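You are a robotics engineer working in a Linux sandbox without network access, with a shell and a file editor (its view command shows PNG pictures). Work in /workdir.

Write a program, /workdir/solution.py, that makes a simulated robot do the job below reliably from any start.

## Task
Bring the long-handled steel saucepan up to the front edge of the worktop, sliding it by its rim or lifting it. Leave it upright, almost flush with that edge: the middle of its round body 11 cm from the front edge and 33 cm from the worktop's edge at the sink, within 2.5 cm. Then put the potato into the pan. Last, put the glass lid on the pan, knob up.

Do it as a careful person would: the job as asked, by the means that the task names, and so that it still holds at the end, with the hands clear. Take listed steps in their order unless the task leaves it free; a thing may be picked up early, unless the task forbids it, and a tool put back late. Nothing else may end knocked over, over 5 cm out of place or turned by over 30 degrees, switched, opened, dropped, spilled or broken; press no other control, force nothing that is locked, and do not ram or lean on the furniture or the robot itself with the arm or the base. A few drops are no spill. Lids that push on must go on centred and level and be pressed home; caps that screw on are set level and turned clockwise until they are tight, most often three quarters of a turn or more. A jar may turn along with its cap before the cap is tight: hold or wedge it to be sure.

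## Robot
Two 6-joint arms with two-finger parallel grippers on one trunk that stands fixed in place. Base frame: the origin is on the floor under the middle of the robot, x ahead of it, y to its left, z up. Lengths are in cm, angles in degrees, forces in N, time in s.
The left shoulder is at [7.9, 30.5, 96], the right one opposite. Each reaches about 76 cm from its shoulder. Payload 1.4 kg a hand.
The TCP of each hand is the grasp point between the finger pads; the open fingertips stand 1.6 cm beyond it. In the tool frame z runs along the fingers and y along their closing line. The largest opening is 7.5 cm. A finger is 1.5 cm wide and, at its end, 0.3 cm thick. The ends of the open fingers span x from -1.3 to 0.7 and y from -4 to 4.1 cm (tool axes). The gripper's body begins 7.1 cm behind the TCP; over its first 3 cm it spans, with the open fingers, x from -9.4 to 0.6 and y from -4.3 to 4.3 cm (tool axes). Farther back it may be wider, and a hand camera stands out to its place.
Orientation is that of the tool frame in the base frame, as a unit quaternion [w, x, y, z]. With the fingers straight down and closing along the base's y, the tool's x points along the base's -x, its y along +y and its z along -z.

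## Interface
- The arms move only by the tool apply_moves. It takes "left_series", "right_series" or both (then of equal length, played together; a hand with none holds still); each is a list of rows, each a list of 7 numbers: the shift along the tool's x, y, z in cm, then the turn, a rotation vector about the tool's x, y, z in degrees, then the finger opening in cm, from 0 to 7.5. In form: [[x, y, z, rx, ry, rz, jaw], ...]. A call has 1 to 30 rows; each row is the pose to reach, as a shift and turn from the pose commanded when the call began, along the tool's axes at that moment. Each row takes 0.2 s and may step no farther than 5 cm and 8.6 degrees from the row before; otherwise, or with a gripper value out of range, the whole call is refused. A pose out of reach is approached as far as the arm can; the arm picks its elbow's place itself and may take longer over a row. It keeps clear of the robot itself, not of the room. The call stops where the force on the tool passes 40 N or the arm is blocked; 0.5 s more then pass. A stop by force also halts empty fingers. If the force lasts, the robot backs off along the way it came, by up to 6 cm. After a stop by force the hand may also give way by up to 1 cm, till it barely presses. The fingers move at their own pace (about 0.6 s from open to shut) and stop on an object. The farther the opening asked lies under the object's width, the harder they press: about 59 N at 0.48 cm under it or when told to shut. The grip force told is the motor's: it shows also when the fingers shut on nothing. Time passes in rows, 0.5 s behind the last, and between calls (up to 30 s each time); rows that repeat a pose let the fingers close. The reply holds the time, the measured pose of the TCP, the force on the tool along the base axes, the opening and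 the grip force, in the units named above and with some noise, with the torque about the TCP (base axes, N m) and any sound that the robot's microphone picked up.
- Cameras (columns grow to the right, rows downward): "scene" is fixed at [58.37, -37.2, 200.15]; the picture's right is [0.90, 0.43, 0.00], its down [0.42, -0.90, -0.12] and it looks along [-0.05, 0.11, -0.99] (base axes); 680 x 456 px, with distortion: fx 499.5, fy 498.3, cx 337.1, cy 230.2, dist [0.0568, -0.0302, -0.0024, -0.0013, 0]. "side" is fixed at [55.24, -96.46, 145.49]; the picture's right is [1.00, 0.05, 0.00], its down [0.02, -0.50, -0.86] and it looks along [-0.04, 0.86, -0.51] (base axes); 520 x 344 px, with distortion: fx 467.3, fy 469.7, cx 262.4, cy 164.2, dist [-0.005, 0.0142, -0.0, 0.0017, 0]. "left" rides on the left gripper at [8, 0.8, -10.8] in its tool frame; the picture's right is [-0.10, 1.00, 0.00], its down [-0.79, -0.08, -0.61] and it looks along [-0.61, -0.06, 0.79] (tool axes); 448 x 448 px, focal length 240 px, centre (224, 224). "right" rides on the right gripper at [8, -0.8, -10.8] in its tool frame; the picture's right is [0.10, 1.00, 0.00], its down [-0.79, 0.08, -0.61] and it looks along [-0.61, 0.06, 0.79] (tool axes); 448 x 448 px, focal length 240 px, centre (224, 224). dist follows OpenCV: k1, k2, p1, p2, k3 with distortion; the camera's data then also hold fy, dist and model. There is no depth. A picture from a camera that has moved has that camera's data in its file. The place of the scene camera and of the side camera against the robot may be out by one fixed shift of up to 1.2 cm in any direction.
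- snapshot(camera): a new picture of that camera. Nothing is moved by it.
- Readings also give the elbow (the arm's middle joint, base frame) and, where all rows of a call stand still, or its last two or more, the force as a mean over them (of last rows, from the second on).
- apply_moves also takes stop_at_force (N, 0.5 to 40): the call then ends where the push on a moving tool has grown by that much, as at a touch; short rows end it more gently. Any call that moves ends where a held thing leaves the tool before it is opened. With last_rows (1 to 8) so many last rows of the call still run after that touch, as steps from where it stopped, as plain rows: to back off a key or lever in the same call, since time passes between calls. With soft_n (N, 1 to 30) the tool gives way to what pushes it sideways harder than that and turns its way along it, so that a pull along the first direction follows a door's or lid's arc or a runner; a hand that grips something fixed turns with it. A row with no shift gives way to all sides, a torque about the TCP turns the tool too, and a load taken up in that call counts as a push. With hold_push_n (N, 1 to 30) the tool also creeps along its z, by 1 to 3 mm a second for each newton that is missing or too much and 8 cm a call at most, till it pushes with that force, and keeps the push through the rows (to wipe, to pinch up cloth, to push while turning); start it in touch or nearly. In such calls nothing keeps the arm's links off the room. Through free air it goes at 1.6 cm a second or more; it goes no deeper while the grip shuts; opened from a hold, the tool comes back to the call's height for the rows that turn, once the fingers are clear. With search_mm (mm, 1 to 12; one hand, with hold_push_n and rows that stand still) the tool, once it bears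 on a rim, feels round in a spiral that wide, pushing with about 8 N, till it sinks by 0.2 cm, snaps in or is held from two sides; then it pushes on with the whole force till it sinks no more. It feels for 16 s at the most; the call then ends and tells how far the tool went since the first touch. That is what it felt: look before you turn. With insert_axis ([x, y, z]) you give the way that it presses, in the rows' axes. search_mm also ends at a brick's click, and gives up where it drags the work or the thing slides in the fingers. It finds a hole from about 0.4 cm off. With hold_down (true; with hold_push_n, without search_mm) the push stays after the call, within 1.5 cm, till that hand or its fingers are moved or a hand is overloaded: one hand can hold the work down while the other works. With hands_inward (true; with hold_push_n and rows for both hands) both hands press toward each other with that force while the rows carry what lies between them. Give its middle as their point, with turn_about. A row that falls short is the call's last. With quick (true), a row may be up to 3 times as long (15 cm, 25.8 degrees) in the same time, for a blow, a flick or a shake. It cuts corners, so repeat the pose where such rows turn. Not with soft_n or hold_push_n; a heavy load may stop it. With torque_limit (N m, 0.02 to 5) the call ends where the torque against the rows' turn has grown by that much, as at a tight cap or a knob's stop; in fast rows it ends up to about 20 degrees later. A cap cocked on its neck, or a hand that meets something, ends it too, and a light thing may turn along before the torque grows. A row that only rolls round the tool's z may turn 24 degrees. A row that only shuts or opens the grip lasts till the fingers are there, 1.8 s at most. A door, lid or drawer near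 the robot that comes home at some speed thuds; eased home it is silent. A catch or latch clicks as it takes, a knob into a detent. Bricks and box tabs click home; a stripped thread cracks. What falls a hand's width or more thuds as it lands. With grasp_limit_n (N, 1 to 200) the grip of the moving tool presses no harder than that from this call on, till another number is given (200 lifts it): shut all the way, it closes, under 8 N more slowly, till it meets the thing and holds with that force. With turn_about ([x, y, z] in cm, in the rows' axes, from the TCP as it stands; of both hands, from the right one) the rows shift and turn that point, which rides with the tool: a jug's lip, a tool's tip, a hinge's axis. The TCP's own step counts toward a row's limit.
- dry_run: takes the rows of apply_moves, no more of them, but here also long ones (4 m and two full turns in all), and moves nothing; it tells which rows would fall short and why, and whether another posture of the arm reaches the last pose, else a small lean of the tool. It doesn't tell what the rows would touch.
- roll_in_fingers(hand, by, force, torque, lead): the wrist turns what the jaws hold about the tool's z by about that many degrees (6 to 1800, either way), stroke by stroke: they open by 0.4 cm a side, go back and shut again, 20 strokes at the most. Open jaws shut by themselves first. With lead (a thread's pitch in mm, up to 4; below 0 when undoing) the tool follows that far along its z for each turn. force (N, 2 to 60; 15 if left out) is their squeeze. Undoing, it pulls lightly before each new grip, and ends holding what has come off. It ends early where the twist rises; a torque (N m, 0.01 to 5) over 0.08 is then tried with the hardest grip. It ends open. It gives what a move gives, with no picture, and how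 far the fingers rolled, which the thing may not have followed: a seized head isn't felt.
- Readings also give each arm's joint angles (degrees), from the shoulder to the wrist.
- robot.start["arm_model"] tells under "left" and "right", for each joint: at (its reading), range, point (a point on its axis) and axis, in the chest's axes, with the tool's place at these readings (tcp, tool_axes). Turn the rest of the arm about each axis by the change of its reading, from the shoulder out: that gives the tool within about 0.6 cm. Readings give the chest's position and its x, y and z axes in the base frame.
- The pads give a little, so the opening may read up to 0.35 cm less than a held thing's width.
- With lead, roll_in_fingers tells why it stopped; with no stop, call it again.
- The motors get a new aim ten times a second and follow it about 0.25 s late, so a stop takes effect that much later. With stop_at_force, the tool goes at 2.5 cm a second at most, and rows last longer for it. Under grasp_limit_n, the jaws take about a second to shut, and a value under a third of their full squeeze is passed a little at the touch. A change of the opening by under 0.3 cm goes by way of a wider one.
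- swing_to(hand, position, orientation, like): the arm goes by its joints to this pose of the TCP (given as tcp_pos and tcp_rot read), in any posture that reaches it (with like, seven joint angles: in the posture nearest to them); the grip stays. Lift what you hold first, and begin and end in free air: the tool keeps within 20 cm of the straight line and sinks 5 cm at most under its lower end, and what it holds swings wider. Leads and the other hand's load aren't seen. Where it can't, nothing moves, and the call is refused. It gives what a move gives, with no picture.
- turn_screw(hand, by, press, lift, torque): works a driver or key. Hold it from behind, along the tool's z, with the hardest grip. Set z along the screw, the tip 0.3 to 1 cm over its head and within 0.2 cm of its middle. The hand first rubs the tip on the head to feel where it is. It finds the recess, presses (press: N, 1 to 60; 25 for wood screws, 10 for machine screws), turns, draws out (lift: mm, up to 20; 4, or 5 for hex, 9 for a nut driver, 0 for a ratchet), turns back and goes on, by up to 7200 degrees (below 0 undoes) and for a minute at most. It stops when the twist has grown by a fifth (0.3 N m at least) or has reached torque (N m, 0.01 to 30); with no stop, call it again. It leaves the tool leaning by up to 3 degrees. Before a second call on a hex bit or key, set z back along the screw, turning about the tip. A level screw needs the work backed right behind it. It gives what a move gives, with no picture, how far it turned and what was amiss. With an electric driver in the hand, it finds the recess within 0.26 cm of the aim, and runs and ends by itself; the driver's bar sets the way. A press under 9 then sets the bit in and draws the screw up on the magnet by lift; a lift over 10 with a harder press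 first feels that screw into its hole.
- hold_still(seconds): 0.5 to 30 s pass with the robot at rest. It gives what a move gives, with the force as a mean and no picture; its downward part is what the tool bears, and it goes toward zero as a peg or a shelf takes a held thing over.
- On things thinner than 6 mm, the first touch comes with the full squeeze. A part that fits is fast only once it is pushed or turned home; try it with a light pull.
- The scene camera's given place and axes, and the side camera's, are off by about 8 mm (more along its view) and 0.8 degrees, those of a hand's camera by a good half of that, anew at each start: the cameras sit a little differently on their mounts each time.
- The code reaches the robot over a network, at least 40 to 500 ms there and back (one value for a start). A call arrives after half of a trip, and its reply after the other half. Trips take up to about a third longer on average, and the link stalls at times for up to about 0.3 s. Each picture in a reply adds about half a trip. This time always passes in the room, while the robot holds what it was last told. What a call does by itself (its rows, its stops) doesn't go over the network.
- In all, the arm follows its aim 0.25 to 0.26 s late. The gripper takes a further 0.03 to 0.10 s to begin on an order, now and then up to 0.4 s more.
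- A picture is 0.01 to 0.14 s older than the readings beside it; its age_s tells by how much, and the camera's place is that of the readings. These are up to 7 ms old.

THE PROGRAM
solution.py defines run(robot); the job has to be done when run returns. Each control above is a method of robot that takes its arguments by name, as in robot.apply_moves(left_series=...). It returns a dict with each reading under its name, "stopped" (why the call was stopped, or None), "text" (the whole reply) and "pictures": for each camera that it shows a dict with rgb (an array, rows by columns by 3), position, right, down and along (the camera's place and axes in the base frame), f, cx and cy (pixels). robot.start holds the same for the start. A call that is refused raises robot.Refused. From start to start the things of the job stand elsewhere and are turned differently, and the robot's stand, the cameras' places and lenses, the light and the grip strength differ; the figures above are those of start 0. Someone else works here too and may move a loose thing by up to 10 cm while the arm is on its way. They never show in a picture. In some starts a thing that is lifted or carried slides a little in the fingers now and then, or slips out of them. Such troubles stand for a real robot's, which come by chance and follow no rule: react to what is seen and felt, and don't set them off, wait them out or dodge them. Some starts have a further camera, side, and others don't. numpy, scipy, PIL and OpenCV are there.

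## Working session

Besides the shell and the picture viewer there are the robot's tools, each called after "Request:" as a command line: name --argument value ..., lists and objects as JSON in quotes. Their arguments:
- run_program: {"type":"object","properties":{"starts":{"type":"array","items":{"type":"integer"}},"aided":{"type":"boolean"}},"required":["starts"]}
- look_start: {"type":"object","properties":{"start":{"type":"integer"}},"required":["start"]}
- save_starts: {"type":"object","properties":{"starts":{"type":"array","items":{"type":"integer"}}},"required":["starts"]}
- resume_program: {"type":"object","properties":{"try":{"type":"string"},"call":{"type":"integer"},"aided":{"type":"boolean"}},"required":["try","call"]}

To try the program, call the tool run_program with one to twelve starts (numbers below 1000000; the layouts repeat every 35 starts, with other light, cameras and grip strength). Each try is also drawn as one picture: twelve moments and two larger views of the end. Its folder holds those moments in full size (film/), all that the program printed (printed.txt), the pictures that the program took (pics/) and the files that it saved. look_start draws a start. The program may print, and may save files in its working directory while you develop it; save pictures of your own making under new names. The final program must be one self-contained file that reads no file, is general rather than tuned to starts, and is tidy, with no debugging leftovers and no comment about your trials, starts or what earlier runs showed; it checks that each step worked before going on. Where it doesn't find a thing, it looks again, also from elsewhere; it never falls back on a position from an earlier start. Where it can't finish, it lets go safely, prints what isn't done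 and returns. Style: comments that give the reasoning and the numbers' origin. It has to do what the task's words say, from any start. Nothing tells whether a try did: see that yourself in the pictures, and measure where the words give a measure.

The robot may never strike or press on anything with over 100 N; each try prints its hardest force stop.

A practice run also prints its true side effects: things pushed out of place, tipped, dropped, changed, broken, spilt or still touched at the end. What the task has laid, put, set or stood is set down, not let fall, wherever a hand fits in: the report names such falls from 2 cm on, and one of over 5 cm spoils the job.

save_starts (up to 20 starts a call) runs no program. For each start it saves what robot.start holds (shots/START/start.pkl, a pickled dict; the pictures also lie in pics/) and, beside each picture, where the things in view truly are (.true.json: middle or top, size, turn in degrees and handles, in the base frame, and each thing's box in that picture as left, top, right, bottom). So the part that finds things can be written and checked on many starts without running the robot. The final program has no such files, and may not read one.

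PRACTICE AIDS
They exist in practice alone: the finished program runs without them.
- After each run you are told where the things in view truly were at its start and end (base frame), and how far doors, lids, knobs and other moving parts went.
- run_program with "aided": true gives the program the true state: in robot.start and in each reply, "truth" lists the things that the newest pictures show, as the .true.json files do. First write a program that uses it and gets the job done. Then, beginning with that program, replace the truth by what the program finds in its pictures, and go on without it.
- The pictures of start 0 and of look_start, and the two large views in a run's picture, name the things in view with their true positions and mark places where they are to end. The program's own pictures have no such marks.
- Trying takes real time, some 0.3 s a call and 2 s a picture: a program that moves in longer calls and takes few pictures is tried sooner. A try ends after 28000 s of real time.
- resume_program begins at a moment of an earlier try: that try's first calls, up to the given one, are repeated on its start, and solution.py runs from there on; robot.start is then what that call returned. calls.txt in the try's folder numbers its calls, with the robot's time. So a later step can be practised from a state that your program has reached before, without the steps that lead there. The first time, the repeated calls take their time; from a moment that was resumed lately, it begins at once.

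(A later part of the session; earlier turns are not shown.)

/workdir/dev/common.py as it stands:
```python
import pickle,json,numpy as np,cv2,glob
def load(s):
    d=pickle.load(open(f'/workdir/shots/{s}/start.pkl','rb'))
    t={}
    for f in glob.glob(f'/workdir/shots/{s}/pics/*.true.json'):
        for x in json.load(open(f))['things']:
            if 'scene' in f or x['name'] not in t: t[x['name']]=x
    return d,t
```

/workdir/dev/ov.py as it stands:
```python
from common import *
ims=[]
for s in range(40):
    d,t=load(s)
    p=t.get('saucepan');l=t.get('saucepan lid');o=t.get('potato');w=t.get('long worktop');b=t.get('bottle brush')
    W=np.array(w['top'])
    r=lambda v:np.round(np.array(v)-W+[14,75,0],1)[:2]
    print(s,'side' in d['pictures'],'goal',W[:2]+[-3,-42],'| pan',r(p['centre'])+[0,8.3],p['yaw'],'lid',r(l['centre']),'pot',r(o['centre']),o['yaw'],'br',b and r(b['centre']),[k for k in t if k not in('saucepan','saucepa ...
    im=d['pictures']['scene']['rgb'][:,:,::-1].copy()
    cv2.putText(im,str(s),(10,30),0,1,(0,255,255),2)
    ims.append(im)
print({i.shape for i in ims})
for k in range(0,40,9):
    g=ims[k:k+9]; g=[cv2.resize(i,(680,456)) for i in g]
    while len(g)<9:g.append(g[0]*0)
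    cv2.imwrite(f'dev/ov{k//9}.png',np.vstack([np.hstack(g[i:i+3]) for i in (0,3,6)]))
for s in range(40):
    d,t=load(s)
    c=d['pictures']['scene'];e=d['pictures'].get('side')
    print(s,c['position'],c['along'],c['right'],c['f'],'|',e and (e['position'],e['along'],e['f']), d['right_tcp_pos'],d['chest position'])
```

```bash
cd /workdir && cat shots/28/pics/000_scene.true.json; sed -i "s/    W=np.array(w\['top'\])/    W=np.array(w['top']) if w else np.array(b['centre'])+[-16.5,12,-3.2]/" dev/ov.py && python3 dev/ov.py | tail -n +29 | cut -c1-260
```

```text
{"time_s": 0.0, "things": [{"name": "saucepan", "centre": [60.2, -8.8, 94.9], "size": [34.4, 17.8, 9.7], "yaw": -90.0, "tilt": 0, "foot_top_z": [90.0, 99.7], "handles": [[60.2, -19.8, 98.5]], "box": [217, 163, 311, 331]}, {"name": "potato", "centre": [40.3, -23.5, 92.6], "size": [9.1, 6.6, 5.3], "yaw": 32.0, "tilt": 0, "foot_top_z": [90.0, 95.3], "box": [305, 146, 344, 181]}, {"name": "saucepan lid", "centre": [47.8, 22.4, 92.9], "size": [18.0, 18.0, 5.8], "yaw": 175.0, "tilt": 0, "foot_top_z": [90.0, 95.8], "handles": [[47.8, 22.4, 95.2]], "box": [318, 331, 409, 427]}, {"name": "dishwasher start button", "centre": [35.4, -23.6, 79.1], "handles": [[35.2, -23.6, 79.1]], "moves": "slides", "axis": [1.0, 0.0, 0.0], "now": -0.0, "shut_open": [0.0, 0.2]}, {"name": "dishwasher power button", "centre": [35.4, 10.0, 79.1], "handles": [[35.2, 10.0, 79.1]], "moves": "slides", "axis": [1.0, 0.0, 0.0], "now": -0.0, "shut_open": [0.0, 0.2]}, {"name": "bottle brush", "centre": [63.5, 30.0, 93.2], "size": [32.8, 5.8, 6.5], "yaw": -92.0, "tilt": 0, "foot_top_z": [90.0, 96.5], "handles": [[64.2, 41.2, 91.3]], "box": [262, 351, 306, 460]}, {"name": "cutlery drawer", "centre": [53.2, 60.5, 72.7], "handles": [[34.6, 60.5, 84.4]],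 "moves": "slides", "axis": [-1.0, 0.0, 0.0], "now": 0.0, "shut_open": [0.0, 46.0]}, {"name": "dish brush", "centre": [70.5, 27.0, 92.0], "size": [25.0, 5.0, 3.9], "yaw": -86.0, "tilt": 0, "foot_top_z": [90.0, 93.9], "handles": [[70.0, 33.5, 91.3]], "box": [227, 378, 272, 460]}]}28 True goal [44.  0.] | pan [27.2 32.5] -90.0 lid [14.8 55.4] pot [7.3 9.5] 32.0 br [30.5 63. ] ['dishwasher start button', 'dishwasher power button', 'cutlery drawer', 'dish brush']
29 True goal [44.  0.] | pan [32.9 26.9] -90.0 lid [17. 56.] pot [16.3  8.3] -84.0 br [30.5 63. ] ['dishwasher start button', 'cutlery drawer', 'dish brush']
30 True goal [ 44. -10.] | pan [37.7 25.3] -90.0 lid [15.8 54.9] pot [10.2  8.9] 88.0 br [30.5 63. ] ['dishwasher start button', 'cutlery drawer']
31 True goal [39.  5.] | pan [34.2 28.6] -90.0 lid [15.4 57.5] pot [7.3 3.4] 149.0 br [30.5 63. ] ['colander tray', 'waste cover', 'dishwasher power button', 'dishwasher program dial', 'cutlery drawer']
32 True goal [ 49. -10.] | pan [26.7 20.6] -90.0 lid [15.7 48.1] pot [8.  8.7] 37.0 br [30.5 63. ] ['dishwasher start button', 'dishwasher program dial', 'dishwasher power button', 'cutlery drawer']
33 True goal [49. -5.] | pan [30.7 25.1] -90.0 lid [16.1 53.2] pot [11.5  5. ] -17.0 br [30.5 63. ] ['dishwasher start button', 'dishwasher power button', 'dishwasher program dial', 'cutlery drawer']
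34 True goal [44.  0.] | pan [35.3 20.8] -90.0 lid [15.2 48.9] pot [11.8  4.7] 27.0 br [30.5 63. ] ['dishwasher start button', 'dishwasher power button', 'cutlery drawer', 'dish brush']
35 True goal [ 44. -20.] | pan [39.  27.2] -90.0 lid [17. 56.] pot [12.2  7.4] -173.0 br [30.5 63. ] ['dishwasher start button', 'dishwasher program dial', 'cutlery drawer', 'dishwasher power button']
36 True goal [ 44. -10.] | pan [32.5 27.1] -90.0 lid [17. 56.] pot [16.9  9. ] 178.0 br [30.5 63. ] ['dishwasher start button', 'cutlery drawer', 'dishwasher program dial']
37 True goal [39. 15.] | pan [36.9 24.1] -90.0 lid [15.5 52.5] pot [14.6  8.5] -14.0 br [30.5 63. ] ['colander tray', 'dishwasher power button', 'dishwasher program dial', 'waste cover', 'dish brush']
38 True goal [ 49. -10.] | pan [33.5 24.7] -90.0 lid [15.7 64.6] pot [9.  4.1] 122.0 br [30.5 63. ] ['dishwasher start button', 'dishwasher program dial', 'dishwasher power button', 'cutlery drawer']
39 True goal [44.  0.] | pan [34.5 30.3] -90.0 lid [17. 56.] pot [18.5  5.6] 60.0 br [30.5 63. ] ['dishwasher start button', 'dishwasher program dial', 'cutlery drawer', 'dish brush']
{(456, 680, 3)}
0 [ 58.37 -37.2  200.15] [-0.05    0.1062 -0.9931] [0.9048 0.4259 0.    ] 499.5 | (array([ 55.24, -96.46, 145.49]), array([-0.0422,  0.8618, -0.5054]), 467.3) [29.22, -37.77, 88.42] [0.01, 0.0, 95.99]
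1 [ 62.34   0.39 198.59] [-0.1542 -0.1978 -0.968 ] [-0.7887  0.6148  0.    ] 597.8 | (array([ 39.56, -90.25, 131.27]), array([ 0.1642,  0.9366, -0.3095]), 472.7) [29.26, -37.81, 88.47] [-0.0, 0.01, 96.0]
2 [ 17.92  26.03 189.16] [ 0.2198 -0.2645 -0.939 ] [-0.7691 -0.6391  0.    ] 544.3 | (array([ 96.76, -58.78, 124.67]), array([-0.664 ,  0.7126, -0.2265]), 472.7) [39.54, -30.19, 88.57] [-0.02, -0.01, 95.98]
3 [ 39.91 -22.01 196.96] [ 0.1469  0.0679 -0.9868] [ 0.4197 -0.9077  0.    ] 602.6 | (array([ 86.31, -83.49, 141.68]), array([-0.4583,  0.7323, -0.5037]), 428.2) [30.82, -29.96, 88.48] [-0.01, 0.0, 96.0]
4 [ 24.23   0.79 194.12] [ 0.2539 -0.0178 -0.9671] [-0.0698 -0.9976  0.    ] 536.5 | (array([ 66.12, -80.49, 141.37]), array([-0.2237,  0.8642, -0.4507]), 469.6) [29.33, -37.54, 88.43] [-0.01, 0.03, 96.01]
5 [ 61.72 -25.15 194.22] [-0.2249  0.0877 -0.9704] [0.3634 0.9316 0.    ] 385.5 | (array([ 79.39,  80.86, 134.51]), array([-0.3454, -0.8762, -0.3361]), 472.7) [29.29, -37.91, 88.44] [0.0, 0.01, 96.01]
6 [ 65.04  -0.78 200.14] [-0.1562 -0.205  -0.9662] [-0.7955  0.606   0.    ] 602.6 | (array([ 48.84, -88.41, 145.71]), array([ 0.059 ,  0.8539, -0.517 ]), 450.4) [29.46, -37.64, 88.44] [0.01, 0.0, 96.01]
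7 [ 44.96   4.39 200.91] [ 0.0102 -0.1564 -0.9876] [-0.9979 -0.0651  0.    ] 602.6 | (array([ 66.9 , -90.85, 129.59]), array([-0.155 ,  0.9444, -0.29  ]), 472.7) [29.23, -37.55, 88.39] [0.01, 0.01, 95.99]
8 [ 59.76  -0.73 196.5 ] [-0.1417 -0.0762 -0.987 ] [-0.4738  0.8806  0.    ] 593.0 | (array([ 60.2 ,  87.44, 132.27]), array([-0.1166, -0.9397, -0.3214]), 472.7) [30.6, -29.9, 88.45] [-0.0, -0.01, 95.99]
9 [ 38.25  15.6  197.83] [-0.0227 -0.2401 -0.9705] [-0.9956  0.094   0.    ] 370.8 | (array([ 73.11, 116.87, 146.56]), array([-0.2014, -0.9211, -0.3331]), 472.7) [29.18, -37.76, 88.46] [-0.01, 0.01, 96.02]
10 [ 51.18 -14.88 199.62] [-0.095  -0.1005 -0.9904] [-0.7264  0.6873  0.    ] 602.6 | (array([ 72.21,  74.35, 131.22]), array([-0.2446, -0.9332, -0.2634]), 472.7) [23.77, -46.19, 103.42] [0.01, 0.0, 96.0]
11 [ 60.54  -3.26 195.12] [-0.1635 -0.1253 -0.9786] [-0.6082  0.7938  0.    ] 530.1 | (array([ 59.12, 115.03, 142.94]), array([-0.0835, -0.947 , -0.3103]), 472.7) [30.64, -29.8, 88.46] [-0.0, 0.01, 96.01]
12 [ 29.27  -5.85 199.16] [ 0.1858 -0.0057 -0.9826] [-0.0305 -0.9995  0.    ] 581.1 | (array([ 43.08, -92.41, 133.57]), array([ 0.1303,  0.9273, -0.3508]), 472.7) [29.34, -37.67, 88.4] [-0.02, -0.0, 96.0]
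13 [ 67.44   5.78 195.18] [-0.2495 -0.2204 -0.943 ] [-0.662   0.7495  0.    ] 602.6 | (array([ 98.37, -67.95, 135.28]), array([-0.6447,  0.6525, -0.3983]), 456.6) [29.4, -37.82, 88.46] [0.01, -0.0, 95.98]
14 [ 53.41 -20.36 192.46] [-0.1124  0.3457 -0.9316] [0.951  0.3092 0.    ] 551.9 | (array([ 42.7 , 135.63, 138.59]), array([-0.0058, -0.9576, -0.2882]), 472.7) [39.78, -30.29, 88.5] [0.01, -0.0, 96.01]
15 [ 80.58 -18.26 196.31] [-0.3821 -0.0268 -0.9237] [-0.0699  0.9976  0.    ] 545.1 | (array([  35.54, -102.69,  125.09]), array([ 0.1603,  0.9562, -0.2448]), 431.2) [23.71, -46.27, 103.45] [-0.02, -0.01, 96.0]
16 [ 16.3   17.06 192.03] [ 0.2112 -0.2423 -0.9469] [-0.7538 -0.6571  0.    ] 430.6 | (array([ 82.23, -82.74, 124.95]), array([-0.4484,  0.8608, -0.2405]), 472.7) [29.29, -37.82, 88.44] [0.0, -0.0, 96.01]
17 [ 60.52 -21.94 195.26] [-0.2181  0.0356 -0.9753] [0.1609 0.987  0.    ] 422.4 | (array([ 92.96, -75.35, 139.79]), array([-0.611 ,  0.639 , -0.4673]), 446.0) [23.64, -46.33, 103.45] [0.01, -0.0, 96.02]
18 [ 60.37 -10.96 199.69] [-0.0756 -0.1127 -0.9908] [-0.8307  0.5568  0.    ] 602.6 | (array([ 96.2 , -80.49, 144.54]), array([-0.5073,  0.6704, -0.5415]), 428.5) [30.57, -30.0, 88.44] [0.02, 0.02, 95.99]
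19 [ 39.19  -6.25 197.2 ] [ 0.0914 -0.0074 -0.9958] [-0.0806 -0.9967  0.    ] 502.0 | (array([ 39.98, -85.37, 133.73]), array([ 0.1544,  0.9323, -0.3272]), 472.7) [29.09, -37.49, 88.42] [-0.0, -0.01, 96.01]
20 [ 28.79 -26.31 191.6 ] [ 0.1909  0.1727 -0.9663] [ 0.6709 -0.7416  0.    ] 581.4 | (array([ 85.23, -73.04, 143.85]), array([-0.4641,  0.706 , -0.5349]), 429.1) [29.4, -37.62, 88.44] [0.0, -0.0, 96.02]
21 [ 65.63 -16.97 190.49] [-0.2122  0.0366 -0.9765] [0.17   0.9854 0.    ] 463.5 | (array([ 42.01, -80.14, 132.04]), array([ 0.1699,  0.9323, -0.3194]), 472.7) [30.59, -30.25, 88.44] [-0.01, -0.01, 96.0]
22 [ 15.8   -3.75 232.19] [ 0.2575 -0.0324 -0.9657] [-0.1249 -0.9922  0.    ] 602.6 | (array([ 89.09,  76.66, 129.98]), array([-0.3752, -0.9018, -0.2144]), 472.7) [29.32, -37.7, 88.46] [-0.01, -0.0, 95.99]
23 [ 13.72  -3.49 198.81] [ 0.3522 -0.1143 -0.9289] [-0.3087 -0.9512  0.    ] 542.9 | (array([ 92.92, -92.28, 126.56]), array([-0.5834,  0.7666, -0.2684]), 466.3) [23.87, -46.29, 103.42] [-0.01, 0.0, 96.01]
24 [ 32.43  -1.42 199.3 ] [ 0.0908 -0.1733 -0.9807] [-0.8859 -0.4639  0.    ] 511.0 | (array([ 39.26, -93.93, 140.9 ]), array([ 0.2412,  0.8625, -0.4448]), 453.4) [23.67, -46.28, 103.4] [-0.01, 0.01, 96.01]
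25 [ 62.97 -36.84 193.71] [-0.1843  0.177  -0.9668] [0.6928 0.7212 0.    ] 462.4 | (array([ 64.76, -91.65, 134.74]), array([-0.2731,  0.8817, -0.3849]), 452.4) [29.43, -37.66, 88.49] [0.02, 0.01, 95.99]
26 [ 16.57  12.11 197.3 ] [ 0.2336 -0.2356 -0.9433] [-0.7101 -0.7041  0.    ] 397.5 | (array([  65.55, -131.5 ,  149.13]), array([-0.1006,  0.92  , -0.3788]), 472.7) [29.12, -37.52, 88.42] [0.01, 0.0, 96.0]
27 [ 63.05  11.14 195.74] [-0.2155  0.01   -0.9765] [0.0463 0.9989 0.    ] 511.7 | (array([ 84.09,  86.51, 136.6 ]), array([-0.4815, -0.7957, -0.3675]), 472.7) [39.91, -30.23, 88.56] [-0.0, 0.01, 96.0]
28 [ 53.24  21.35 192.09] [-0.0986 -0.2792 -0.9552] [-0.943   0.3329  0.    ] 486.4 | (array([ 67.09,  76.12, 142.53]), array([-0.2521, -0.8728, -0.4178]), 472.7) [29.16, -37.75, 88.44] [0.01, -0.02, 95.99]
29 [ 39.63   7.15 196.86] [ 0.0184 -0.1479 -0.9888] [-0.9923 -0.1236  0.    ] 440.0 | (array([ 99.07, -66.05, 138.08]), array([-0.6551,  0.6188, -0.4336]), 463.2) [28.96, -37.68, 88.44] [-0.01, -0.0, 95.99]
30 [ 64.15  21.13 197.85] [-0.1418 -0.3484 -0.9266] [-0.9262  0.3771  0.    ] 583.3 | (array([ 55.07, -89.69, 143.81]), array([-0.0016,  0.8835, -0.4684]), 472.7) [29.34, -37.75, 88.42] [0.0, -0.0, 96.0]
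31 [ 19.47   9.17 195.94] [ 0.1464 -0.1304 -0.9806] [-0.6652 -0.7467  0.    ] 401.8 | (array([ 95.01, -64.58, 135.19]), array([-0.6502,  0.6555, -0.3841]), 470.2) [37.8, -40.86, 88.27] [-0.01, -0.01, 96.01]
32 [ 71.45 -24.1  194.1 ] [-0.2226  0.0845 -0.9712] [0.3549 0.9349 0.    ] 491.3 | (array([ 65.69,  76.55, 130.64]), array([-0.1995, -0.9462, -0.2546]), 472.7) [30.78, -30.27, 88.48] [-0.01, -0.01, 95.97]
33 [ 47.24  10.06 194.29] [-0.0037 -0.2044 -0.9789] [-0.9998  0.0181  0.    ] 494.7 | (array([ 66.5 ,  77.29, 135.21]), array([-0.1912, -0.9218, -0.3372]), 472.7) [30.58, -30.12, 88.44] [0.01, -0.01, 96.0]
34 [ 58.37  26.49 194.71] [-0.1157 -0.3482 -0.9303] [-0.949   0.3154  0.    ] 574.9 | (array([ 68.14,  86.26, 128.61]), array([-0.2263, -0.9466, -0.2298]), 472.7) [29.23, -37.83, 88.45] [0.01, 0.0, 95.99]
35 [ 55.61  23.75 200.22] [-0.0704 -0.4216 -0.904 ] [-0.9863  0.1647  0.    ] 563.1 | (array([ 77.87, -98.49, 125.75]), array([-0.2655,  0.9329, -0.2433]), 472.7) [29.2, -37.77, 88.44] [-0.0, 0.01, 95.99]
36 [ 20.68 -13.41 195.15] [ 0.2609  0.0849 -0.9616] [ 0.3094 -0.9509  0.    ] 602.6 | (array([ 84.73, -80.81, 135.64]), array([-0.4846,  0.7699, -0.4152]), 436.5) [29.32, -37.55, 88.41] [-0.01, 0.01, 96.01]
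37 [ 51.15   6.42 194.62] [-0.0735 -0.0567 -0.9957] [-0.6104  0.7921  0.    ] 451.3 | (array([ 83.43,  80.35, 135.97]), array([-0.5032, -0.7892, -0.3521]), 447.0) [39.47, -29.9, 88.5] [0.01, 0.01, 95.99]
38 [ 52.87 -23.82 197.38] [-0.0253  0.095  -0.9952] [0.9663 0.2576 0.    ] 473.0 | (array([  50.22, -122.61,  156.76]), array([ 0.0136,  0.893 , -0.4499]), 472.7) [30.87, -30.11, 88.5] [0.01, -0.01, 96.01]
39 [ 12.16  -5.4  189.8 ] [ 0.4003  0.0711 -0.9136] [ 0.1749 -0.9846  0.    ] 563.9 | (array([ 97.01, -68.05, 138.04]), array([-0.6188,  0.6638, -0.4199]), 472.7) [29.21, -37.74, 88.46] [0.01, -0.01, 95.99]
```

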